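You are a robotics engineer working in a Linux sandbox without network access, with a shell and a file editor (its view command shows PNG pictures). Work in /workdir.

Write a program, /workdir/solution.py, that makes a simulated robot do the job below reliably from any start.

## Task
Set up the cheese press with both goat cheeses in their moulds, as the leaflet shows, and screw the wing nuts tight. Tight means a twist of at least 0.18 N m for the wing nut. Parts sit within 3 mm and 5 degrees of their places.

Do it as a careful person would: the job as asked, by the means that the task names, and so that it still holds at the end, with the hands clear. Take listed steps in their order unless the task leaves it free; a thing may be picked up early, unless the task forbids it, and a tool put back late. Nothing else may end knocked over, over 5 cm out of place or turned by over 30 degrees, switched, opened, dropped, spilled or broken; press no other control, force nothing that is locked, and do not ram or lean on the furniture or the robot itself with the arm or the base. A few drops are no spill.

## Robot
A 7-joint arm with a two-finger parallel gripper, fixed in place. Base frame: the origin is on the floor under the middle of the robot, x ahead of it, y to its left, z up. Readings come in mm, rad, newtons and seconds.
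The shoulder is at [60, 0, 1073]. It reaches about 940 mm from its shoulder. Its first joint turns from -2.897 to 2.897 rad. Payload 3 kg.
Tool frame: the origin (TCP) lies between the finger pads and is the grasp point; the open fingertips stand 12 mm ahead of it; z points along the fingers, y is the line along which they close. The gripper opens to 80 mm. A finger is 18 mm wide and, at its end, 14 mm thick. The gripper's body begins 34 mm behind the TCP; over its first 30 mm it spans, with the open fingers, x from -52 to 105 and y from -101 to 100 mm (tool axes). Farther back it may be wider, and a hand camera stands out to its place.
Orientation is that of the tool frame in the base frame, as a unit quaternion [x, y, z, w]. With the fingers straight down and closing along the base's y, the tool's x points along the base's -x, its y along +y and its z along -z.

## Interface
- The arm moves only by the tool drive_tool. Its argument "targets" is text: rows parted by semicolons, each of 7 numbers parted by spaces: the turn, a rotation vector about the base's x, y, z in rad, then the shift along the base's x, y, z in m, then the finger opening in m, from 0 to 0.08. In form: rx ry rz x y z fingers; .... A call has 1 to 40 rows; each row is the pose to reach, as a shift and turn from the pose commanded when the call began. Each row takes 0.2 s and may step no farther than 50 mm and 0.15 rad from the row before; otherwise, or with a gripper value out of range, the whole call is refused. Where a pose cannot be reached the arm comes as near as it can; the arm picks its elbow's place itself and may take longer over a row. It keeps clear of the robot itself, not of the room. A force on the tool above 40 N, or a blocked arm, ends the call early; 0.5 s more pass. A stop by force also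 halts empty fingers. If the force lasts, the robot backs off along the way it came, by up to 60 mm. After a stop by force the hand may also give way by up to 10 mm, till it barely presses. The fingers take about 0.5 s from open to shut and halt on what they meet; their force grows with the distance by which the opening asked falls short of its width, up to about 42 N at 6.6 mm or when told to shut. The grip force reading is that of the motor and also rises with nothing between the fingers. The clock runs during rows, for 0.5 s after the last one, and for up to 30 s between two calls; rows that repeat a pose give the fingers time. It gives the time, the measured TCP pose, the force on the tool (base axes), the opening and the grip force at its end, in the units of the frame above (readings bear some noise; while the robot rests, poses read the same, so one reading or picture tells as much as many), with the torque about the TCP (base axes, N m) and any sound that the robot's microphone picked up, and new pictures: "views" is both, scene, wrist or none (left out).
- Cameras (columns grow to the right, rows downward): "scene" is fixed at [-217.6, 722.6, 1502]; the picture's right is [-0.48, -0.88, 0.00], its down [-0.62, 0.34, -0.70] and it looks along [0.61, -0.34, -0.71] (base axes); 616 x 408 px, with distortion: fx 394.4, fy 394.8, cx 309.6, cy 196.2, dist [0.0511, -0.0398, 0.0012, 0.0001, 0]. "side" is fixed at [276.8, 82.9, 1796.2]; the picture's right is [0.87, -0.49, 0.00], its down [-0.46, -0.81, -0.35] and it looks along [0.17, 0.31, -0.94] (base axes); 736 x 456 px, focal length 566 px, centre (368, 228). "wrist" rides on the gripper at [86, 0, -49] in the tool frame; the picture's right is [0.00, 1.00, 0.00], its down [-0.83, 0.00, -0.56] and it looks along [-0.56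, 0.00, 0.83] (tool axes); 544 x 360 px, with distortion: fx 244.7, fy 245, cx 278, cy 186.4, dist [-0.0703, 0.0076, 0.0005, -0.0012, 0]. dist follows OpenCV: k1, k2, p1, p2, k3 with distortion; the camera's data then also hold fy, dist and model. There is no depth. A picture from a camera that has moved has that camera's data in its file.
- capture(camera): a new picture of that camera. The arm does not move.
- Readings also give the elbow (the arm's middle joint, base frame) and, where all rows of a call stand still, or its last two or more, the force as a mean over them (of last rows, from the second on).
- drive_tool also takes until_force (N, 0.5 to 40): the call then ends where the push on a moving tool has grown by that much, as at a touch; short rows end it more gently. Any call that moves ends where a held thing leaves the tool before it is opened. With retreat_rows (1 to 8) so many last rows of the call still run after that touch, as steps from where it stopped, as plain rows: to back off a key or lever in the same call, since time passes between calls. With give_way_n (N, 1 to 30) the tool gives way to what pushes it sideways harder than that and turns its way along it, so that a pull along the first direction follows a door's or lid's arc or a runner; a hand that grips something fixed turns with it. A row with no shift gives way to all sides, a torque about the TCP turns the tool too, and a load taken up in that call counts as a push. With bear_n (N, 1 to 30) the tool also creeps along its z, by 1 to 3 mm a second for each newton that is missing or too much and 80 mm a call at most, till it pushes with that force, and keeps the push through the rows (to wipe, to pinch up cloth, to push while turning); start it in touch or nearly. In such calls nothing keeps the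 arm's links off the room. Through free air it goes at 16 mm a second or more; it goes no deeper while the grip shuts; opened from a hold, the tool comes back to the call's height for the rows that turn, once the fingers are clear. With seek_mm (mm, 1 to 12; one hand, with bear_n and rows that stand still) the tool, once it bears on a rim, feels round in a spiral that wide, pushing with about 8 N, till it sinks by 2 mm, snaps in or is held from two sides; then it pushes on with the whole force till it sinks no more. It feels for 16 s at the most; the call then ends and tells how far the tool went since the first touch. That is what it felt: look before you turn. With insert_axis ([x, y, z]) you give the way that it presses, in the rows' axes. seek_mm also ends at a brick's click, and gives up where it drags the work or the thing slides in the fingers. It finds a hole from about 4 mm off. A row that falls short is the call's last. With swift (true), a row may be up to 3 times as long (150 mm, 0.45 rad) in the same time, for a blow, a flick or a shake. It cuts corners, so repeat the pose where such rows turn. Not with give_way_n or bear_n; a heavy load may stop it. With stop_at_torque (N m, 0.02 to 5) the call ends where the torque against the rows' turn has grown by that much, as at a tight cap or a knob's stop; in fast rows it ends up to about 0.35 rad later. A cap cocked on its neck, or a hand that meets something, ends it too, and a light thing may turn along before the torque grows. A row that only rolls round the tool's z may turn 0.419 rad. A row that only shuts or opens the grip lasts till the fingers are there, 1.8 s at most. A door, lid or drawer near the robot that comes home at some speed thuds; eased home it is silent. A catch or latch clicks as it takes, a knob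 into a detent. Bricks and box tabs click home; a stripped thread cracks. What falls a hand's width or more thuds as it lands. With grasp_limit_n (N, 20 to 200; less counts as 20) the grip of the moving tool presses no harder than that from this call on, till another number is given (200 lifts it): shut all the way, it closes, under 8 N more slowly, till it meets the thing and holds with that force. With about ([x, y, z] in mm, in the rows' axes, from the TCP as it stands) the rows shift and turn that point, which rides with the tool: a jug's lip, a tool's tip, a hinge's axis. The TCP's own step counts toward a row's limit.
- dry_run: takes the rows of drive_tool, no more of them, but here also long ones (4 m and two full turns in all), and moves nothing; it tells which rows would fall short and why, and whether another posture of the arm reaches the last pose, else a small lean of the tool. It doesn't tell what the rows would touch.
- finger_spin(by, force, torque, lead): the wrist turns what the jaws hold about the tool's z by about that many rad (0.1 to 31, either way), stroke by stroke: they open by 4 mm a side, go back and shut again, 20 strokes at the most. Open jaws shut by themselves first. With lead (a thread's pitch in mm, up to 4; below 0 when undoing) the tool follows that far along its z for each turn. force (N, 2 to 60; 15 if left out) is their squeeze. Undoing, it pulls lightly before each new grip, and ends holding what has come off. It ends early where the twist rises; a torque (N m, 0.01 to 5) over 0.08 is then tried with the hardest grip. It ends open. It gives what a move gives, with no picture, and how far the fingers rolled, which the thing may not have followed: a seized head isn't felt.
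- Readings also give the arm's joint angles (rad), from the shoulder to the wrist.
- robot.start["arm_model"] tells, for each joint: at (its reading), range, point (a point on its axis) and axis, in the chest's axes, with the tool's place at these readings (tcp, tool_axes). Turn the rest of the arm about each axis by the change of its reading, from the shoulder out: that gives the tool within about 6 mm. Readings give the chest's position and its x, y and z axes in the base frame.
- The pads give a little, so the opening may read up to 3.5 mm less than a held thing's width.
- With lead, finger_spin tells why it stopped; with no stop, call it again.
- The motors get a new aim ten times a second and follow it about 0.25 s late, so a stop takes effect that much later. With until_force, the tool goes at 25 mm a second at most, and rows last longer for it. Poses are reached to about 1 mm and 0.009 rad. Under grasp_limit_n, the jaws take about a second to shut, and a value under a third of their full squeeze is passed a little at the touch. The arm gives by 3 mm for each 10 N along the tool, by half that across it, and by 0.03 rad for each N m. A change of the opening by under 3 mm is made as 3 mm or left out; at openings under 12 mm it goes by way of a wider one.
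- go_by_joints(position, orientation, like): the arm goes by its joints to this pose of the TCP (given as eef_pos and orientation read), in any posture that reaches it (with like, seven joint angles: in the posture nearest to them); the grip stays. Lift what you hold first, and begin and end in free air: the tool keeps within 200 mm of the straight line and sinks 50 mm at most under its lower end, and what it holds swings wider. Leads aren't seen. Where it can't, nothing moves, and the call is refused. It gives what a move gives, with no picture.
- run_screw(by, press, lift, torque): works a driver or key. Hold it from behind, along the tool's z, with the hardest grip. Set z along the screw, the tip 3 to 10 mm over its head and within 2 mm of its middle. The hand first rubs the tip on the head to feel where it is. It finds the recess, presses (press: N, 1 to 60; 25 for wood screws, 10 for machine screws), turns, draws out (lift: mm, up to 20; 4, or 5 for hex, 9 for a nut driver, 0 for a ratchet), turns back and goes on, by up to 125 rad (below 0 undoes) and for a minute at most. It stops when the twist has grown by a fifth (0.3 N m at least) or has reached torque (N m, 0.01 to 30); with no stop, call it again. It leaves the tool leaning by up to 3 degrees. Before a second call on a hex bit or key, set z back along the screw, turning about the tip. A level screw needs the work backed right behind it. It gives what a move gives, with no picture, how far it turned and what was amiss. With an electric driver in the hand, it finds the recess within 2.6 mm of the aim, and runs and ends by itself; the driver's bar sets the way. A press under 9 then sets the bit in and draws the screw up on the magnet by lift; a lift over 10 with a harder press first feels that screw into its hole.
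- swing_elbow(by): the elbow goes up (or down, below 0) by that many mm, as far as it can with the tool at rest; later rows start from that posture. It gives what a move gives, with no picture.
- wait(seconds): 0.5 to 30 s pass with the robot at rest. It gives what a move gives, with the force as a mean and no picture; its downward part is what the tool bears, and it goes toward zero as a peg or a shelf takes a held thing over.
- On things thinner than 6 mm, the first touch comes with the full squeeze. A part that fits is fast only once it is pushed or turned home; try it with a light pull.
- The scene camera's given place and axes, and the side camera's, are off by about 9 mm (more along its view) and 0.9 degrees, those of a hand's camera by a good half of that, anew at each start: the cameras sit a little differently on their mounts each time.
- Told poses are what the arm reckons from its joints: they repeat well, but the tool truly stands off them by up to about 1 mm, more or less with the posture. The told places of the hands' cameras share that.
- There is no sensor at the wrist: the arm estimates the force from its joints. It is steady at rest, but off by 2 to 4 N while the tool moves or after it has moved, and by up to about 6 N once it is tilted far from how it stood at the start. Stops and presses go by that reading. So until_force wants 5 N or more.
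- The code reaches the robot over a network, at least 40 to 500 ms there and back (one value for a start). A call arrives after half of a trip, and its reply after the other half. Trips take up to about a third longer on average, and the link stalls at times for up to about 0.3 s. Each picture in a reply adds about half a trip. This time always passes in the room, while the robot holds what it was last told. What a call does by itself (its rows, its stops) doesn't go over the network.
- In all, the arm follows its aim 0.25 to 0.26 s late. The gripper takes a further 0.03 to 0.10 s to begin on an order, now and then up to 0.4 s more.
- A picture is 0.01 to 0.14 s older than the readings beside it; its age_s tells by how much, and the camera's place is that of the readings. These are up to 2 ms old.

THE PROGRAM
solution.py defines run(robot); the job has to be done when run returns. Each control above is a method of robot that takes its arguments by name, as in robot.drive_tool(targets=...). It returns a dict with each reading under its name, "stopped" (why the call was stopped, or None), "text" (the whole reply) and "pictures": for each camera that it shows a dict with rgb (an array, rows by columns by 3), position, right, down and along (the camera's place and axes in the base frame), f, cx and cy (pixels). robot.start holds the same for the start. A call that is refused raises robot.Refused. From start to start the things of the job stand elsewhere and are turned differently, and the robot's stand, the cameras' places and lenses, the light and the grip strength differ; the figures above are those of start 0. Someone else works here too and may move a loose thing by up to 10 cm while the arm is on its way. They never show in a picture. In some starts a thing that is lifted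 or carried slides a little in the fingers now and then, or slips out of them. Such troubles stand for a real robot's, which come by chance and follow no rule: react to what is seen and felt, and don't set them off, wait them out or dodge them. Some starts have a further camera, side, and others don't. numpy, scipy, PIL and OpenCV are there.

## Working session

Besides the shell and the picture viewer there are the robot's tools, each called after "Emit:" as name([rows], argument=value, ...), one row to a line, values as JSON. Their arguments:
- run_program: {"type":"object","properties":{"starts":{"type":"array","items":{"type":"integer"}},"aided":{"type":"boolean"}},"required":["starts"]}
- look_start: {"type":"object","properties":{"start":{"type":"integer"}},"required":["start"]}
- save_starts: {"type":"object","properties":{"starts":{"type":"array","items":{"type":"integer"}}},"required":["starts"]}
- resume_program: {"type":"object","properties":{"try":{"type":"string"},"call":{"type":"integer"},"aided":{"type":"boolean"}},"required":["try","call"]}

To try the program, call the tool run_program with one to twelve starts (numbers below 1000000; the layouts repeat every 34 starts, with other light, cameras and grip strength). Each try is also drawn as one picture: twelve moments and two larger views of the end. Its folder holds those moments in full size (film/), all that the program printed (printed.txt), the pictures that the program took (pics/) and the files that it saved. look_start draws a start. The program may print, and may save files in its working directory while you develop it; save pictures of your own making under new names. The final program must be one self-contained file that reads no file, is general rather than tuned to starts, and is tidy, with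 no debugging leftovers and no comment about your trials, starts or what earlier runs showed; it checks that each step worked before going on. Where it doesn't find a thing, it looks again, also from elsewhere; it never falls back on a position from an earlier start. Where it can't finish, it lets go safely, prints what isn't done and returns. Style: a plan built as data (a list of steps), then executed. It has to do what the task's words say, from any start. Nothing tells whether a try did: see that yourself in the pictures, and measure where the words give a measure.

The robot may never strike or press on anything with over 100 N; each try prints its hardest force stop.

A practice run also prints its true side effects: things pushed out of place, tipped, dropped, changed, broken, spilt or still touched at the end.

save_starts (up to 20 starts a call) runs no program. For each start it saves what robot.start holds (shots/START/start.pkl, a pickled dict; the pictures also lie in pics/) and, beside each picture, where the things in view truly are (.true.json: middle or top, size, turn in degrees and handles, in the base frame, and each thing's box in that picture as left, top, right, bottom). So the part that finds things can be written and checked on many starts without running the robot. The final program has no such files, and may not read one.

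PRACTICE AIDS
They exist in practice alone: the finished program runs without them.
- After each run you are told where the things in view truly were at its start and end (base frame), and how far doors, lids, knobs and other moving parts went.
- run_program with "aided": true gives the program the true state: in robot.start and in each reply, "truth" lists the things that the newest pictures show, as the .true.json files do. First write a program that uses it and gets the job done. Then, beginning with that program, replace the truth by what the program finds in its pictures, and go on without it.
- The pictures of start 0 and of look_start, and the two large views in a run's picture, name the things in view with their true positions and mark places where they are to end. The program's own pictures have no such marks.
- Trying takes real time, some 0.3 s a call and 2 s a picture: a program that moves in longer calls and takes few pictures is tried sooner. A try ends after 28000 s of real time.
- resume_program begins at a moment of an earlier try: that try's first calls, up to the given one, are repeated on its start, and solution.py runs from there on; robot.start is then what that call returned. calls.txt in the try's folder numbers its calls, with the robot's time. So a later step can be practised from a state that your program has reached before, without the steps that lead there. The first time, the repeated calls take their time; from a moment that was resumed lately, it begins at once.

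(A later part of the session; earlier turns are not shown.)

```bash
cd /workdir && cat $(ls -td runs/*/ | head -1)/log.txt | sed "s/{'views': 'wrist'}/V/; s/drive //" | cut -c1-170
```

```text
  45 #12 16 V t51 [189.2 659.4 858.6] F[0.0 -2.3 1.1] M-0.03 w80.1 g0.0 q3 0.32 q7 0.83 
  50 #13 16 V t55 [204.8 619.3 861.2] F[-0.3 -1.4 0.3] M-0.02 w80.1 g0.0 q3 0.58 q7 -0.41 
  52 INSPECT pan q0.69 d[1.4 -0.8 0.3] r[1.5 -2.1 -0.4] err[-0.1 0.3 -0.1] tilt 0.8/0
  52 GRIP [0.0 38.0 18.0] pitch 0
  55 #14 5 V t59 [160.6 623.2 792.5] F[1.8 -1.2 0.3] M-0.08 w13.8 g0.1 q3 0.49 q7 -0.12 
  58 #15 5 {'until_force': 8} t62 [160.1 623.5 766.0] F[1.1 -2.0 0.8] M0.08 w13.8 g0.1 q3 0.45 q7 -0.09 
  60 #16 2 {'grasp_limit_n': 200} t63 [160.1 623.5 766.2] F[0.7 -1.6 0.8] M0.07 w2.6 g42.2 q3 0.45 q7 -0.09 
  64 #17 5  t65 [159.9 624.0 786.7] F[1.0 -1.2 -2.3] M-0.12 w2.6 g42.1 q3 0.47 q7 -0.09 
  64 TAKEN d[0.1 -0.0 0.4] r[0.1 -0.9 -0.0]
  76 #18 26 V t71 [485.9 365.8 788.3] F[0.9 -0.5 -1.7] M0.03 w2.6 g41.9 q3 0.42 q7 -1.36 
  79 #19 1  t72 [485.2 367.3 787.9] F[1.1 -1.1 -0.5] M-0.03 w2.6 g41.6 q3 0.42 q7 -1.37 
  82 #20 4 {'until_force': 12.0} t74 [485.5 367.6 773.3] F[0.9 -2.6 0.6] M0.06 w2.6 g41.6 q3 0.39 q7 -1.34 
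  82 PUT gap 0.4 q0.70 inhand d[0.1 0.9 -0.2] r[-0.5 -0.4 0.0]
  84 #21 2  t76 [485.3 367.4 772.3] F[0.5 -1.4 0.5] M0.13 w10.5 g0.1 q3 0.38 q7 -1.33 
  86 #22 5 V t77 [485.5 367.3 817.7] F[2.1 -1.6 0.1] M0.01 w10.5 g0.1 q3 0.45 q7 -1.38 
  86 AFTER 0.6980884675508738 d[0.5 0.6 -0.2] r[0.6 -0.3 -0.1] err[0.2 0.8 0.1] tilt 0.7/0
  86 STATE pan call 22
  91 #23 16 V t82 [411.2 576.3 854.3] F[2.0 -1.4 0.9] M0.00 w79.9 g0.0 q3 0.52 q7 -1.13 
  95 #24 17 V t87 [411.6 575.9 854.4] F[1.8 -1.0 1.4] M0.06 w79.9 g0.1 q3 0.21 q7 0.46 
  96 INSPECT mould q0.83 d[0.3 -0.4 0.3] r[0.2 -0.2 -1.9] err[-0.3 -0.0 1.7] tilt 0.0/0
  97 GRIP [0.0 0.0 49.0] pitch 0
 102 #25 18 V t93 [411.8 575.3 830.4] F[1.2 -1.0 0.6] M-0.05 w69.9 g0.1 q3 0.47 q7 -1.07 
 104 #26 5 {'until_force': 8} t95 [412.2 575.9 798.4] F[0.6 -0.9 0.3] M0.00 w69.9 g0.1 q3 0.46 q7 -1.10 
 107 #27 2 {'grasp_limit_n': 20} t98 [412.2 575.8 798.2] F[0.5 -1.0 0.3] M0.00 w55.3 g20.5 q3 0.46 q7 -1.10 
 111 #28 5  t100 [412.7 575.4 817.8] F[1.0 -0.5 0.7] M-0.22 w55.3 g20.9 q3 0.48 q7 -1.11 
 111 TAKEN d[-0.1 0.1 0.0] r[0.1 0.1 2.2]
 126 #29 36 V t108 [479.2 422.6 822.6] F[1.6 -1.2 0.9] M0.07 w55.3 g20.8 q3 0.13 q7 1.07 
 129 #30 1  t109 [479.9 422.5 822.8] F[1.0 -1.0 1.1] M0.01 w55.3 g20.4 q3 0.13 q7 1.09 
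 132 #31 4 {'until_force': 12.0} t111 [480.2 423.0 808.9] F[0.5 -2.2 7.2] M0.00 w55.3 g20.3 q3 0.12 q7 1.11 
 132 PUT gap 2.1 q0.72 inhand d[0.0 -0.4 -0.3] r[-0.2 -0.5 -1.4]
 134 #32 2  t113 [480.2 423.0 808.9] F[1.5 -1.1 0.8] M-0.01 w65.3 g0.1 q3 0.12 q7 1.11 
 136 #33 5 V t115 [479.6 422.9 850.7] F[1.2 -1.4 -0.3] M-0.18 w65.3 g0.0 q3 0.13 q7 1.09 
 136 AFTER 0.7442124568579506 d[-0.3 0.6 0.7] r[0.4 1.1 0.6] err[-0.3 0.7 0.2] tilt 1.3/0
 141 #34 15 V t119 [326.9 642.2 850.1] F[1.4 -0.8 -0.4] M0.29 w80.1 g0.1 q3 0.12 q7 1.54 
 146 #35 18 V t124 [337.8 665.3 855.1] F[1.2 -1.4 1.1] M-0.12 w80.1 g0.1 q3 0.49 q7 -0.11 
 147 INSPECT mould q0.80 d[0.3 -1.1 0.0] r[-0.3 -0.3 3.5] err[0.4 0.5 1.5] tilt 0.1/0
 147 GRIP [0.0 0.0 49.0] pitch 0
 151 #36 13 V t129 [337.4 664.9 829.1] F[1.0 -0.1 0.1] M-0.05 w69.0 g0.0 q3 0.28 q7 0.93 
 154 #37 5 {'until_force': 8} t131 [337.4 664.7 798.4] F[0.5 -0.3 0.0] M0.15 w69.0 g0.1 q3 0.29 q7 0.95 
 157 #38 2 {'grasp_limit_n': 20} t133 [337.5 664.8 798.6] F[0.5 -0.4 0.1] M0.15 w54.9 g20.8 q3 0.29 q7 0.95 
 160 #39 5  t135 [337.5 664.7 818.8] F[0.1 -1.7 -0.1] M-0.02 w54.9 g20.3 q3 0.29 q7 0.95 
 160 TAKEN d[-0.0 0.1 0.2] r[-0.1 -0.0 -0.4]
 173 #40 27 V t142 [542.3 367.8 822.3] F[0.3 -2.1 -0.1] M0.07 w54.9 g20.5 q3 0.40 q7 -0.99 
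 176 #41 1  t143 [542.3 366.9 823.0] F[1.6 -1.3 -0.3] M-0.09 w54.9 g20.6 q3 0.39 q7 -0.96 
 179 #42 4 {'until_force': 12.0} t145 [541.7 368.0 809.6] F[-0.4 -2.2 6.5] M0.22 w54.9 g20.5 q3 0.38 q7 -0.94 
 179 PUT gap 2.2 q0.84 inhand d[0.1 -0.5 -0.4] r[-0.1 -0.6 -2.2]
 182 #43 2  t147 [541.5 368.2 809.6] F[0.1 -0.7 0.4] M0.18 w64.9 g0.1 q3 0.38 q7 -0.94 
 184 #44 5 V t148 [541.4 366.8 850.9] F[1.9 -1.1 -0.4] M-0.04 w64.9 g0.0 q3 0.41 q7 -0.97 
 184 AFTER 0.6652695062187605 d[0.2 -0.8 -0.7] r[-2.6 -0.5 1.8] err[0.9 -0.2 -0.8] tilt 2.6/0
 184 STATE moulds call 44
 188 #45 13 V t152 [634.9 226.8 837.8] F[1.3 -2.4 0.3] M-0.06 w79.9 g0.1 q3 0.24 q7 -0.55 
 193 #46 13 V t156 [654.6 235.4 834.0] F[1.0 -0.3 3.1] M0.02 w79.9 g0.1 q3 0.42 q7 -1.57 
 193 INSPECT cheese q0.96 d[0.5 0.2 0.3] r[-0.5 -0.1 1.1] err[-0.1 1.1 0.7] tilt 0.4/0
 195 GRIP [0.0 0.0 32.0] pitch 0
 200 #47 11 V t162 [634.0 223.7 808.4] F[2.0 -1.2 -0.1] M0.05 w59.8 g0.0 q3 0.53 q7 -2.20 
 202 #48 5 {'until_force': 8} t164 [633.9 223.5 780.9] F[0.9 -0.5 -1.0] M-0.02 w59.8 g0.1 q3 0.51 q7 -2.19 
 205 #49 3  t166 [633.9 223.6 780.9] F[0.9 -0.6 -1.1] M-0.01 w44.9 g3.7 q3 0.51 q7 -2.19 
 208 #50 5  t168 [634.1 224.0 800.7] F[1.0 -1.9 -1.9] M-0.20 w44.9 g3.9 q3 0.54 q7 -2.21 
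 208 TAKEN d[-0.2 0.0 0.2] r[0.4 0.4 -0.3]
 216 #51 18 V t172 [480.1 422.7 854.4] F[0.4 -1.8 -0.6] M0.11 w44.9 g3.3 q3 0.70 q7 -1.99 
 219 #52 1  t174 [481.1 423.3 854.1] F[0.5 -1.9 -0.7] M0.00 w44.9 g3.5 q3 0.70 q7 -2.00 
 222 #53 5 {'until_force': 12.0} t176 [481.0 424.1 829.3] F[1.2 0.0 -0.2] M0.05 w44.9 g3.6 q3 0.66 q7 -1.97 
 222 PUT gap 0.6 q0.90 inhand d[-0.4 -0.3 -0.2] r[0.8 1.1 0.1]
 223 #54 2  t177 [480.9 424.0 829.3] F[1.2 0.0 0.4] M0.05 w54.9 g0.1 q3 0.66 q7 -1.97 
 225 #55 5 V t179 [480.3 424.1 874.3] F[1.5 -1.6 -0.1] M-0.05 w54.9 g0.1 q3 0.73 q7 -2.02 
 225 AFTER 0.5966075451186668 d[-1.5 0.1 1.5] r[0.5 -5.0 0.2] err[-1.9 0.7 -3.1] tilt 5.0/0
 229 #56 16 V t183 [697.4 162.9 837.1] F[0.9 -2.0 0.3] M0.04 w79.9 g0.1 q3 0.33 q7 -1.20 
 234 #57 17 V t188 [700.6 158.9 838.1] F[0.9 -1.4 0.1] M-0.02 w79.9 g0.1 q3 0.01 q7 0.35 
 234 INSPECT cheese q0.97 d[0.1 0.3 0.8] r[0.5 -0.4 19.5] err[0.2 0.1 1.0] tilt 0.5/0
 237 GRIP [0.0 0.0 32.0] pitch 0
 242 #58 7 V t194 [697.5 159.8 809.4] F[2.4 -1.3 -0.7] M-0.07 w60.2 g0.1 q3 -0.04 q7 0.61 
 244 #59 5 {'until_force': 8} t196 [697.4 159.5 781.0] F[1.9 -2.1 0.8] M0.14 w60.2 g0.1 q3 -0.04 q7 0.59 
 248 #60 3  t198 [697.4 159.5 781.1] F[1.9 -2.3 0.9] M0.13 w45.4 g6.9 q3 -0.04 q7 0.59 
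 251 #61 5  t200 [696.8 159.5 801.6] F[0.5 -1.0 0.0] M-0.16 w45.4 g7.1 q3 -0.04 q7 0.59 
 251 TAKEN d[0.2 -0.1 0.0] r[-0.5 -0.3 1.0]
 262 #62 29 V t207 [541.4 368.8 853.7] F[1.2 -1.4 -1.0] M0.00 w45.4 g7.0 q3 0.35 q7 -1.00 
 265 #63 1  t208 [542.5 368.2 853.9] F[0.3 -2.2 -0.8] M-0.02 w45.4 g7.1 q3 0.35 q7 -1.00 
 268 #64 5 {'until_force': 12.0} t211 [540.9 368.1 827.0] F[1.3 -1.4 -0.5] M0.15 w45.4 g7.3 q3 0.34 q7 -0.99 
 268 PUT gap 0.0 q0.96 inhand d[-0.6 -0.1 0.2] r[-0.2 0.5 0.3]
 270 #65 2  t212 [540.8 368.1 826.8] F[1.4 -1.5 0.1] M0.16 w55.4 g0.2 q3 0.34 q7 -0.99 
 272 #66 5 V t214 [540.7 367.9 871.4] F[0.5 -1.2 -0.1] M-0.02 w55.4 g0.1 q3 0.37 q7 -1.02 
 273 AFTER 0.8259527521948765 d[0.1 1.2 0.9] r[-4.4 3.0 0.1] err[-1.6 2.5 -3.7] tilt 5.3/0
 273 STATE cheeses call 66
 277 #67 11 V t217 [721.1 341.9 838.0] F[1.0 -1.5 0.0] M0.08 w80.1 g0.1 q3 0.30 q7 -1.45 
 281 #68 13 V t221 [742.1 351.2 842.9] F[1.2 -2.1 0.2] M0.11 w80.1 g0.1 q3 0.54 q7 -2.58 
 282 INSPECT follower q0.87 d[-0.7 -0.4 0.7] r[-1.0 1.0 -0.9] err[-0.7 0.8 1.7] tilt 0.2/0
 282 GRIP [0.0 0.0 37.0] pitch 0
 290 #69 27 V t228 [745.2 351.9 815.4] F[1.3 -1.8 0.6] M0.02 w36.0 g0.2 q3 0.08 q7 0.10 
 292 #70 5 {'until_force': 8} t231 [744.6 350.2 787.4] F[0.9 -1.4 0.6] M0.09 w36.0 g0.1 q3 0.07 q7 0.10 
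 294 #71 2 {'grasp_limit_n': 200} t232 [744.5 350.2 787.4] F[0.8 -1.6 0.5] M0.10 w20.7 g42.1 q3 0.07 q7 0.11 
 297 #72 5  t234 [744.5 350.6 807.6] F[1.4 -1.2 0.7] M-0.02 w20.7 g41.8 q3 0.07 q7 0.11 
 297 TAKEN d[0.1 -0.0 0.3] r[-0.1 0.2 0.3]
 309 #73 28 V t241 [481.1 424.7 859.4] F[2.1 -0.9 0.8] M0.14 w20.7 g42.0 q3 0.64 q7 -2.02 
 311 #74 1  t242 [480.2 422.5 859.2] F[1.8 -1.1 1.1] M0.20 w20.7 g42.3 q3 0.65 q7 -2.03 
 316 #75 5 {'until_force': 12.0} t245 [481.3 423.8 836.3] F[2.8 -2.4 1.6] M-0.02 w20.7 g42.1 q3 0.62 q7 -2.00 stopped in row 5: the force on the tool changed by as much a
 316 PUT gap 6.0 q0.88 inhand d[0.1 -0.9 0.4] r[-0.1 1.1 -0.1]
 318 #76 2  t246 [481.4 423.8 835.1] F[0.5 -1.5 0.9] M-0.04 w30.8 g0.1 q3 0.62 q7 -2.00 
 320 #77 5 V t248 [481.0 423.7 880.6] F[1.5 -2.2 0.1] M0.00 w30.8 g0.1 q3 0.68 q7 -2.05 
 320 AFTER 0.7915264633222219 d[-0.1 0.6 4.8] r[0.2 -0.3 1.7] err[-1.3 0.3 0.2] tilt 0.4/0
 325 #78 16 V t252 [801.6 286.0 837.1] F[1.7 -2.6 -0.8] M0.05 w79.6 g0.1 q3 0.41 q7 -2.13 
 330 #79 15 V t257 [804.6 287.8 838.7] F[0.5 -2.4 -1.1] M0.01 w79.6 g0.0 q3 0.18 q7 -0.92 
 331 INSPECT follower q0.86 d[-0.2 -0.5 1.1] r[-0.9 0.3 -2.2] err[0.1 0.1 2.1] tilt 0.3/0
 331 GRIP [-0.2 -0.8 38.4] pitch 10
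 335 #80 11 V t261 [825.6 293.3 817.9] F[1.0 -2.0 0.4] M0.20 w35.7 g0.1 q3 0.05 q7 -0.18 
 337 #81 5 {'until_force': 8} t263 [826.7 292.6 788.1] F[0.9 -2.4 -0.4] M0.01 w35.7 g0.1 q3 0.05 q7 -0.20 
 339 #82 2 {'grasp_limit_n': 200} t265 [826.8 292.6 788.3] F[0.8 -2.2 -0.3] M0.02 w20.7 g42.4 q3 0.05 q7 -0.20 
 342 #83 5  t266 [827.0 292.5 808.4] F[0.4 -2.3 -0.2] M0.04 w20.7 g41.9 q3 0.05 q7 -0.19 
 342 TAKEN d[-0.0 -0.1 -0.2] r[-0.1 0.1 1.0]
 353 #84 23 V t272 [541.6 368.8 859.6] F[0.9 -0.7 0.1] M0.18 w20.7 g41.6 q3 0.44 q7 -1.46 
 355 #85 1  t273 [543.5 366.4 859.7] F[2.2 -0.1 0.6] M0.24 w20.7 g42.0 q3 0.45 q7 -1.49 
 359 #86 5 {'until_force': 12.0} t276 [544.3 367.9 836.8] F[0.5 -0.3 2.4] M0.04 w20.7 g42.1 q3 0.43 q7 -1.48 stopped in row 5: the force on the tool changed by as much as
 359 PUT gap 5.8 q0.87 inhand d[-0.1 -0.7 0.2] r[-0.0 0.5 0.5]
 362 #87 2  t277 [544.1 367.9 836.0] F[0.7 1.5 0.8] M0.14 w30.8 g0.1 q3 0.43 q7 -1.48 
 365 #88 5 V t279 [543.6 367.9 881.0] F[1.5 -0.8 0.0] M0.05 w30.8 g0.0 q3 0.47 q7 -1.49 
 365 AFTER 0.7327154335118579 d[0.1 1.5 4.1] r[-1.7 0.3 1.3] err[-0.4 1.8 -0.4] tilt 1.7/0
 365 STATE followers call 88
 370 #89 18 V t284 [403.6 632.8 862.2] F[2.4 -1.6 0.0] M0.26 w79.6 g0.0 q3 -0.08 q7 -1.57 
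 375 #90 15 V t288 [403.8 688.7 882.9] F[0.5 -0.9 0.7] M0.15 w79.6 g0.1 q3 0.55 q7 -2.75 
 376 INSPECT bar q0.85 d[0.3 -1.1 0.7] r[1.6 -1.3 -0.0] err[-0.2 -0.2 0.9] tilt 1.6/0
 376 GRIP [-28.0 0.0 15.0] pitch 0
 383 #91 23 V t295 [430.4 680.1 799.7] F[0.3 -1.5 0.1] M0.31 w43.5 g0.1 q3 0.26 q7 -1.16 
 386 #92 5 {'until_force': 8} t297 [431.3 680.8 772.1] F[0.2 -1.7 0.4] M0.10 w43.5 g0.0 q3 0.25 q7 -1.17 
 388 #93 2 {'grasp_limit_n': 200} t299 [431.4 680.8 772.1] F[0.3 -1.9 0.4] M0.09 w29.2 g42.2 q3 0.25 q7 -1.17 
 390 #94 5  t301 [431.0 680.6 792.6] F[2.1 -1.6 -0.3] M-0.07 w29.2 g42.2 q3 0.26 q7 -1.17 
 390 TAKEN d[-0.0 0.1 0.4] r[-1.3 1.0 0.1]
 404 #95 35 V t309 [489.3 413.9 859.7] F[0.8 -1.1 -1.8] M0.01 w29.2 g41.4 q3 -0.28 q7 1.35 
 407 #96 1  t310 [489.4 413.2 859.3] F[1.5 -1.6 0.1] M0.04 w29.2 g41.9 q3 -0.28 q7 1.37 
 410 #97 3 {'until_force': 12.0} t312 [489.7 413.7 852.6] F[-1.2 -3.1 9.7] M0.15 w29.2 g41.7 q3 -0.28 q7 1.37 
 410 PUT gap 4.9 q0.82 inhand d[0.2 -0.4 0.5] r[0.1 0.2 0.0]
 414 #98 2  t313 [489.8 413.6 852.0] F[1.6 -2.5 0.9] M0.10 w39.3 g0.2 q3 -0.28 q7 1.36 
 416 #99 5 V t315 [489.5 413.0 892.2] F[2.0 -1.8 -0.6] M0.11 w39.3 g0.1 q3 -0.30 q7 1.39 
 416 AFTER 0.8580427890849677 d[0.3 0.5 4.8] r[0.2 0.4 -0.0] err[-0.3 0.3 0.2] tilt 0.5/0
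 416 STATE bar call 99
```

```bash
cd /workdir && ls && wc -l src/*.py dev/*.py && cat src/a_geom.py
```

```text
build.sh
dev
mk.sh
pics
runs
shots
solution.py
src
start0
tmp
  150 src/a_geom.py
  213 src/b_view.py
   62 src/c_shapes.py
  159 src/d_find.py
  125 src/e_arm.py
  126 src/f_room.py
  165 src/g_bench.py
   31 src/h_grips.py
  101 src/i_moves.py
   39 dev/ba.py
   27 dev/collect.py
   73 dev/dims.py
   32 dev/dims2.py
   27 dev/exp1.py
   37 dev/gt.py
   24 dev/handfit.py
   20 dev/lib.py
   34 dev/mock.py
   17 dev/ortho.py
   41 dev/trace.py
 1503 total
import numpy as np
import cv2
from scipy.spatial import ConvexHull, cKDTree
from scipy.spatial.transform import Rotation

X, Y, Z = np.eye(3)


# ---------------------------------------------------------------- poses

def unit(v):
    return v / np.maximum(np.linalg.norm(v, axis=-1, keepdims=True), 1e-9)


def turn(axis, degrees):
    return Rotation.from_rotvec(unit(np.asarray(axis, float)) * np.radians(degrees)).as_matrix()


def angle(a, b):
    return np.degrees(np.arccos(np.clip(unit(a) @ unit(b), -1, 1)))


def heading(v):
    return np.degrees(np.arctan2(v[1], v[0]))


def shortest_turn(a, b):
    return turn(np.cross(a, b), angle(a, b))


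class Pose:
    """A rigid placement: axes R (as columns) and origin p in mm."""

    def __init__(self, R=np.eye(3), p=(0, 0, 0)):
        self.R, self.p = np.array(R, float), np.array(p, float)

    def __matmul__(self, other):
        return Pose(self.R @ other.R, self(other.p))

    def __call__(self, points):
        return np.asarray(points, float) @ self.R.T + self.p

    def inv(self):
        return Pose(self.R.T, -self.R.T @ self.p)

    def shifted(self, by):
        return Pose(self.R, self.p + by)

    def nudged(self, step):
        """Turned about its origin by step[:3] and shifted by step[3:], in the outer axes."""
        return Pose(Rotation.from_rotvec(step[:3]).as_matrix() @ self.R, self.p + step[3:])

    def step_to(self, other):
        return np.r_[Rotation.from_matrix(other.R @ self.R.T).as_rotvec(), other.p - self.p]

    def tilt(self):
        return angle(self.R[:, 2], Z)


# ---------------------------------------------------------------- solids

class Convex:
    """The convex hull of some points, as face planes and edges."""

    def __init__(self, points):
        self.corners = np.asarray(points, float)
        hull = ConvexHull(self.corners)
        self.planes = np.unique(hull.equations.round(5), axis=0)
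        self.triangles, self.normals = self.corners[hull.simplices], hull.equations[:, :3]
        self.edges = [(*self.corners[np.delete(hull.simplices[i], k)], self.normals[i], self.normals[j])
                      for i, near in enumerate(hull.neighbors) for k, j in enumerate(near)
                      if i < j and self.normals[i] @ self.normals[j] < 0.9999]

    def span(self, points, eye, grow):
        """Where the rays from the points (0) to the eye (1) enter and leave the hull."""
        start = points @ self.planes[:, :3].T + (self.planes[:, 3] - grow)
        rate = self.planes[:, :3] @ eye + (self.planes[:, 3] - grow) - start
        at = -start / np.where(np.abs(rate) < 1e-9, 1e-9, rate)
        return np.where(rate < 0, at, 0).max(1).clip(0), np.where(rate >= 0, at, 1).min(1).clip(None, 1)

    def distance(self, points):
        return (points @ self.planes[:, :3].T + self.planes[:, 3]).max(-1)


def lathe(profile, at=(0, 0), sides=36):
    a = np.arange(sides) * 2 * np.pi / sides
    even = 2 / (1 + np.cos(np.pi / sides))
    return Convex([(at[0] + r * even * c, at[1] + r * even * s, z)
                   for r, z in profile for c, s in zip(np.cos(a), np.sin(a))])


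def cylinder(radius, z0, z1, at=(0, 0), sides=36):
    return lathe([(radius, z0), (radius, z1)], at, sides)


def box(xs, ys, zs):
    return Convex([(x, y, z) for x in xs for y in ys for z in zs])


def slab(length, width, z0, z1, corner=0.0):
    arc = np.radians([0, 30, 60, 90])
    return Convex([(sx * (length / 2 - corner + corner * np.cos(a)), sy * (width / 2 - corner + corner * np.sin(a)), z)
                   for sx in (-1, 1) for sy in (-1, 1) for a in arc for z in (z0, z1)])


class Shape:
    """A union of solids, each a convex body followed by the hollows cut from it."""

    def __init__(self, solids, spacing):
        self.solids = solids
        rows = []
        for owner, solid in enumerate(solids):
            for piece in solid:
                for a, b, n1, n2 in piece.edges:
                    count = max(1, round(np.linalg.norm(b - a) / spacing))
                    rows += [np.r_[a + (b - a) * (i + 0.5) / count, (b - a) / count, n1, n2, piece is not solid[0], owner]
                             for i in range(count)]
        rows = np.array(rows)
        self.points, self.tangents, self.n1, self.n2 = np.split(rows[:, :12], 4, axis=1)
        self.inner, self.owner = rows[:, 12] > 0, rows[:, 13]
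        self.sharp = (self.n1 * self.n2).sum(1) < 0.5
        self.corners = np.vstack([solid[0].corners for solid in solids])
        self.centre = (self.corners.min(0) + self.corners.max(0)) / 2
        self.radius = np.linalg.norm(self.corners - self.centre, axis=1).max()
        cloud = np.random.default_rng(0).uniform(self.corners.min(0), self.corners.max(0), (3000, 3))
        self.core = cloud[self.distance(cloud) < -1][:80]
        self.skin = self.points[~self.inner]

    def distance(self, points):
        return np.min([body.distance(points) for body, *_ in self.solids], axis=0)

    def hides(self, points, eye, slack=0.25):
        hidden = np.zeros(len(points), bool)
        for body, *hollows in self.solids:
            enter, leave = body.span(points, eye, -slack)
            hit = leave > enter
            for hollow in hollows:
                h_enter, h_leave = hollow.span(points, eye, slack)
                hit &= (h_enter > enter) | (h_leave < leave)
            hidden |= hit
        return hidden

    def contour(self, eye):
        """The indices of the edge points that show from the eye, and which of them lie on an outline."""
        sight = eye - self.points
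        front1, front2 = (sight * self.n1).sum(1) > 0, (sight * self.n2).sum(1) > 0
        outline = (front1 != front2) & ~self.inner
        index = np.flatnonzero(outline | (self.sharp & (front1 | self.inner)))
        index = index[~self.hides(self.points[index], eye)]
        return index, outline[index]
```

```bash
cd /workdir && cat src/b_view.py src/c_shapes.py
```

```text
# ---------------------------------------------------------------- pictures

NOMINAL_MOUNT = Pose(np.c_[Y, unit(np.array([-0.8269, 0, -0.5623])), unit(np.array([-0.5623, 0, 0.8269]))],
                     (86.0, 0.0, -48.8))
TINT_AXES = np.array([[1, 0, -1], [0.56, -1, 0.44], [0, 1, 0]], np.float32)   # warmth, lack of green, lightness


class Thing:
    """A shape at a pose; quality tells how well the pictures last bore it out."""

    def __init__(self, kind, pose):
        self.kind, self.shape, self.pose = kind, KINDS[kind].shape, pose
        self.quality = 0.0

    def centre(self):
        return self.pose(self.shape.centre)

    def overlaps(self, other):
        return (other.shape.distance((other.pose.inv() @ self.pose)(self.shape.core)) < -2).mean() > 0.15


class Mount:
    """How the hand camera truly sits, relative to where the robot tells it to be."""

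    def __init__(self):
        self.error = Pose()


class View:
    """One picture with its camera."""

    def __init__(self, picture, mount, opening):
        axes = Rotation.from_matrix(np.c_[picture["right"], picture["down"], picture["along"]]).as_matrix()
        self.told, self.mount = Pose(axes, picture["position"]), mount
        self.fingers = [Thing("finger", self.tool() @ Pose(turn(Z, a)) @ Pose(p=Y * opening / 2)) for a in (0, 180)]
        self.focal = np.array([picture["f"], picture.get("fy", picture["f"])])
        self.middle = np.array([picture["cx"], picture["cy"]])
        self.dist = np.array(picture.get("dist", np.zeros(5)), float)
        self.rgb = np.asarray(picture["rgb"], np.float32)
        self.size = np.array(self.rgb.shape[1::-1])
        mix = np.array([[0.3, 0.5, 0.2], [1.0, -1.0, 0.0], [0.4, 0.4, -0.8]], np.float32)
        self.shades = cv2.GaussianBlur(self.rgb @ mix.T, (0, 0), 0.6)
        self.shades /= cv2.GaussianBlur(self.shades[..., 0], (0, 0), 6)[..., None] * 0.7 + 35
        self.tint = np.log(cv2.GaussianBlur(self.rgb, (0, 0), 0.6) + 10) @ TINT_AXES.T
        self.slopes = [cv2.Scharr(self.shades, cv2.CV_32F, *d, scale=1 / 32) for d in ((1, 0), (0, 1))]

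    def pose(self):
        return self.told @ self.mount.error

    def tool(self):
        return self.told @ NOMINAL_MOUNT.inv()

    def project(self, points):
        """Pixels of points in the base frame; those outside the lens's field go far off the picture."""
        q = self.pose().inv()(points)
        a, b = np.moveaxis(q[..., :2] / np.maximum(q[..., 2:], 1e-3), -1, 0)
        k1, k2, p1, p2, k3 = self.dist
        r = a * a + b * b
        near = np.minimum(r, 3.0)
        gain = 1 + near * (k1 + near * (k2 + near * k3))
        uv = np.stack([a * gain + 2 * p1 * a * b + p2 * (r + 2 * a * a),
                       b * gain + 2 * p2 * a * b + p1 * (r + 2 * b * b)], -1) * self.focal + self.middle
        return np.where(r[..., None] < 3.0, uv, -1e4)

    def rays(self, pixels):
        camera = np.array([[self.focal[0], 0, self.middle[0]], [0, self.focal[1], self.middle[1]], [0, 0, 1]])
        flat = cv2.undistortPoints(np.reshape(pixels, (-1, 1, 2)).astype(float), camera, self.dist)[:, 0]
        return unit(np.c_[flat, np.ones(len(flat))]) @ self.pose().R.T

    def on_level(self, pixels, z):
        rays, eye = self.rays(pixels), self.pose().p
        return eye + rays * ((z - eye[2]) / np.minimum(rays[:, 2:], -1e-3))

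    def inside(self, uv, margin=3):
        return ((uv >= margin) & (uv <= self.size - 1 - margin)).all(-1)

    def unobstructed(self, points, others=()):
        """Which points lie in the picture, behind neither the fingers nor the other things."""
        return self.inside(self.project(points)) & unhidden(points, self.pose().p, self.fingers + list(others))

    def cover(self, things):
        """A picture that is 1 where the fingers or the things are."""
        mask = np.zeros(self.rgb.shape[:2], np.uint8)
        for thing in self.fingers + things:
            uv = self.project(thing.pose(thing.shape.points))
            for solid in range(len(thing.shape.solids)):
                spots = uv[(thing.shape.owner == solid) & (uv[:, 0] > -1e3)]
                if len(spots):
                    cv2.fillConvexPoly(mask, cv2.convexHull(spots.round().astype(np.int32)), 1)
        return cv2.dilate(mask, np.ones((3, 3), np.uint8))

    def edge_strength(self, uv, normals):
        """How steeply the picture changes along the normals, less its change across them."""
        gx, gy = (sample(slope, uv) for slope in self.slopes)
        nx, ny = normals[..., :1], normals[..., 1:]
        across, along = ((gx * nx + gy * ny) ** 2).sum(-1), ((gx * ny - gy * nx) ** 2).sum(-1)
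        return np.sqrt(np.maximum(across - along, 0))


def unhidden(points, eye, things):
    """Which points show from the eye past the things."""
    free = np.ones(len(points), bool)
    sight = unit(eye - points)
    for thing in things:
        offset = thing.centre() - points
        near = free & (np.linalg.norm(offset - sight * (offset * sight).sum(1, keepdims=True).clip(0), axis=1)
                       < thing.shape.radius + 2)
        if near.any():
            local = thing.pose.inv()
            free[near] = ~thing.shape.hides(local(points[near]), local(eye), -1.5 if thing.kind == "finger" else 0.3)
    return free


def sample(image, uv):
    uv = np.asarray(uv, np.float32)
    flat = np.zeros((-(-(uv.size // 2) // 1024) * 1024 or 1024, 2), np.float32)
    flat[:uv.size // 2] = uv.reshape(-1, 2)
    values = cv2.remap(image, flat.reshape(-1, 1024, 2), None, cv2.INTER_LINEAR, borderMode=cv2.BORDER_REPLICATE)
    return values.reshape((-1,) + image.shape[2:])[:uv.size // 2].reshape(uv.shape[:-1] + image.shape[2:])


# ---------------------------------------------------------------- fitting shapes to edges

class Contour:
    """The edges of a thing that show in a view."""

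    def __init__(self, thing, view, others):
        shape, pose, eye = thing.shape, thing.pose, view.pose().p
        index, outline = shape.contour(pose.inv()(eye))
        keep = view.unobstructed(pose(shape.points[index]), [o for o in others if o is not thing])
        self.thing, self.view, self.points = thing, view, pose(shape.points[index[keep]])
        self.uv = view.project(self.points)
        tangents = view.project(self.points + shape.tangents[index[keep]] @ pose.R.T) - self.uv
        self.weights = np.linalg.norm(tangents, axis=1).clip(0, 8) * np.where(outline[keep], 1.0, 0.5)
        self.normals = unit(tangents[:, ::-1] * (1, -1))
        self.scale = view.focal[0] / max(np.linalg.norm(thing.centre() - eye), 90)

    def pixels(self, mm):
        return np.clip(mm * self.scale, 1.5, 16)

    def match(self, reach):
        """For each point, the offset to the likeliest edge within reach (pixels), and that edge's clarity."""
        pitch = 0.5 if reach < 5 else 1.0
        offsets = np.arange(-np.ceil(reach / pitch) - 1, np.ceil(reach / pitch) + 1.5) * pitch
        normals = self.normals[:, None]
        strength = self.view.edge_strength(self.uv[:, None] + offsets[:, None] * normals, normals)
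        left, mid, right = strength[:, :-2], strength[:, 1:-1], strength[:, 2:]
        clarity = mid ** 2 / (mid ** 2 + 0.035 ** 2) * ((mid >= left) & (mid > right))
        best = (clarity * mid ** 0.3 * np.exp(-(offsets[1:-1] / reach) ** 2)).argmax(1)[:, None]
        left, mid, right, clarity = (np.take_along_axis(a, best, 1)[:, 0] for a in (left, mid, right, clarity))
        between = (right - left) / np.maximum(2 * (2 * mid - left - right), 1e-9)
        return offsets[1:-1][best[:, 0]] + between.clip(-0.5, 0.5) * pitch, clarity

    def rates(self):
        """Pixels along the normals per step of the thing's pose, and per step of the camera's mount."""
        camera = self.view.pose()
        q = camera.inv()(self.points)
        push = np.c_[self.normals, -(self.normals * q[:, :2]).sum(1) / q[:, 2]] * self.view.focal[0] / q[:, 2:]
        world = push @ camera.R.T
        return (np.c_[np.cross(self.points - self.thing.pose.p, world), world],
                -np.c_[np.cross(q, push), push] @ np.kron(np.eye(2), self.view.mount.error.R.T))


def fit(things, views, others=(), reaches=(5, 3, 2, 1.4, 1, 1), hold=0.0, mount=None):
    """Move the things (and the mount, if given) till their edges lie on those in the views.

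    reaches tells how far off, in mm, an edge is sought in each round; hold ties each pose to where it began."""
    size = 6 * len(things) + 6
    begun = [thing.pose for thing in things]
    levers = np.concatenate([[(0.6 * t.shape.radius) ** 2] * 3 + [1] * 3 for t in things] + [[1000] * 3 + [1] * 3])
    ties = levers * np.concatenate([hold + KINDS[t.kind].flat * np.array([1e3, 1e3, 0, 0, 0, 5]) for t in things]
                                   + [np.zeros(6)])
    for reach in reaches:
        rows, misses, weights, scales = [np.zeros((0, size))], [[]], [[]], [[]]
        for i, thing in enumerate(things):
            for contour in contours(thing, views, others):
                miss, clarity = contour.match(contour.pixels(reach))
                row = np.zeros((len(miss), size))
                row[:, 6 * i:6 * i + 6], by_mount = contour.rates()
                if mount:
                    row[:, -6:] = by_mount
                rows.append(row)
                misses.append(miss)
                weights.append(clarity * contour.weights)
                scales.append(np.full(len(miss), 0.35 * contour.pixels(reach)))
        rows, misses, weights, scales = (np.concatenate(a) for a in (rows, misses, weights, scales))
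        pull = ties * np.concatenate([t.pose.step_to(b) for t, b in zip(things, begun)] + [np.zeros(6)])
        step = np.zeros(size)
        for _ in range(4):
            w = weights / (1 + ((misses - rows @ step) / scales) ** 2)
            step = np.linalg.solve(rows.T @ (rows * w[:, None]) + np.diag(ties + levers), rows.T @ (w * misses) + pull)
        for i, thing in enumerate(things):
            thing.pose = thing.pose.nudged(step[6 * i:6 * i + 6])
        if mount:
            mount.error = mount.error.nudged(step[-6:])


def contours(thing, views, others):
    return [c for c in (Contour(thing, view, others) for view in views) if len(c.points)]


def support(thing, views, others=()):
    """The share of the thing's visible edges that the views show, and the length of these edges in mm."""
    found = total = length = 0.0
    for contour in contours(thing, views, others):
        reach = contour.pixels(1.1)
        miss, clarity = contour.match(reach)
        found += (contour.weights * np.sqrt(clarity) * np.exp(-(miss / (0.87 * reach)) ** 2)).sum()
        total += contour.weights.sum()
        length += contour.weights.sum() / contour.scale
    return found / max(total, 1.0), length


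# ---------------------------------------------------------------- the kit, in mm

TABLE_Z, LOOSE_HEIGHT, LEAFLET_H = 740.0, 70.0, 266.0
BOARD_H, BASE_H, ROD_X, ROD_TOP = 8.0, 14.0, 102.0, 123.5
FLOOR_H, SEAT_X = 2.7, 42.0
MOULD_H, CHEESE_H, FOLLOWER_H, BAR_H = 55.0, 34.0, 40.0, 14.0
SIDES = (-1, 1)
WING = [(9, 2.5), (17.2, 5.3), (23, 15), (22, 23.2), (15.2, 24), (9, 14.5)]


def base_solids():
    plate = Convex(np.vstack([box((-120, 120), (-55, 55), (2, BASE_H - 2)).corners,
                              box((-118, 118), (-53, 53), (0, BASE_H)).corners]))
    rods = [lathe([(3.9, BASE_H), (3.9, ROD_TOP - 2), (2.6, ROD_TOP - 0.5)], (s * ROD_X, 0), 12) for s in SIDES]
    pegs = [lathe([(4, BASE_H), (4, BASE_H + 3.5), (1, BASE_H + 7.5)], (a * x, b * y), 8)
            for a in SIDES for b in SIDES for x, y in ((88, 22), (55, 44))]
    return [[piece] for piece in [plate] + rods + pegs]


class Kind:
    """A kind of thing: its shape and how to look for it.

    levels: heights over the table at which it stands; sections: heights of its telling cross-sections;
    yaws: its headings; tumbles: the tilts at which it may lie when it is not upright."""

    def __init__(self, solids, spacing, levels=(0, BOARD_H), sections=(), yaws=(0,), tumbles=()):
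        self.shape = Shape(solids, spacing)
        self.levels, self.sections, self.yaws, self.tumbles = levels, sections, yaws, tumbles
        self.flat = len(levels) == 1


KINDS = {
    "finger": Kind([[box((-9, 9), (0, 14), (-8, 12))],
                    [Convex([(x, y, z) for x in (-10.5, 10.5)
                             for y, z in ((4, -8), (16, -8), (26, -30), (26, -42), (0, -42), (0, -30))])]], 5),
    "base": Kind(base_solids(), 4, (0,), (11,), range(0, 180, 5)),
    "leaflet": Kind([[Convex([(x, y, z) for x in (-210, 210)
                              for y, z in ((0, 1.5), (3, 0), (146, LEAFLET_H), (149, LEAFLET_H - 1.5))])]],
                    12, (0,), (3, 25, 60), range(-45, 46, 3)),
    "mould board": Kind([[box((-130, 130), (-125, 125), (0, BOARD_H))]]
                        + [[box((s * 60 - 5, s * 60 + 5), (74, 118), (BOARD_H, 16))] for s in SIDES],
                        6, (0,), (7,), range(-44, 45, 4)),
    "curd board": Kind([[box((-95, 95), (-115, 115), (0, BOARD_H))]], 6, (0,), (7,), range(-44, 45, 4)),
    "pan": Kind([[slab(166, 78, 0, 18, 4), slab(162, 74, FLOOR_H, 18, 2)]]
                + [[cylinder(31.2, FLOOR_H, 10, (s * SEAT_X, 0)), lathe([(30.2, FLOOR_H), (30.9, 10)], (s * SEAT_X, 0))]
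                   for s in SIDES], 4, sections=(17,), yaws=range(0, 180, 6)),
    "mould": Kind([[lathe([(26.5, 0), (28.1, 2), (28.1, MOULD_H)]), cylinder(25, 0, MOULD_H)]],
                  4, sections=(54,), tumbles=(90,)),
    "cheese": Kind([[lathe([(20, 0), (22.1, 0.9), (23, 3), (23, CHEESE_H - 3), (22.1, CHEESE_H - 0.9), (20, CHEESE_H)])]],
                   4, sections=(31,), tumbles=(90,)),
    "bar": Kind([[box((-118, 118), (-15, 15), (0, BAR_H))]
                 + [cylinder(4.75, 0, BAR_H, (s * ROD_X, 0), 16) for s in SIDES]],
                4, (0, BOARD_H, 16), (13,), range(0, 180, 4)),
    "follower": Kind([[lathe([(22.8, 0), (24.1, 1.8), (24.1, 9.3)])],
                      [lathe([(11, 9.3), (11, FOLLOWER_H - 1.5), (9.5, FOLLOWER_H)], sides=24)]],
                     3, sections=(8, 38), tumbles=(112,)),
    "nut": Kind([[cylinder(9.4, 0, 13.2, sides=20), cylinder(4.4, 0, 13.2, sides=12)]]
                + [[Convex([(s * x, y, z) for x, z in WING for y in (-1.9, 1.9)])] for s in SIDES],
                2, tumbles=(0, 90, 125, 165)),
}
```

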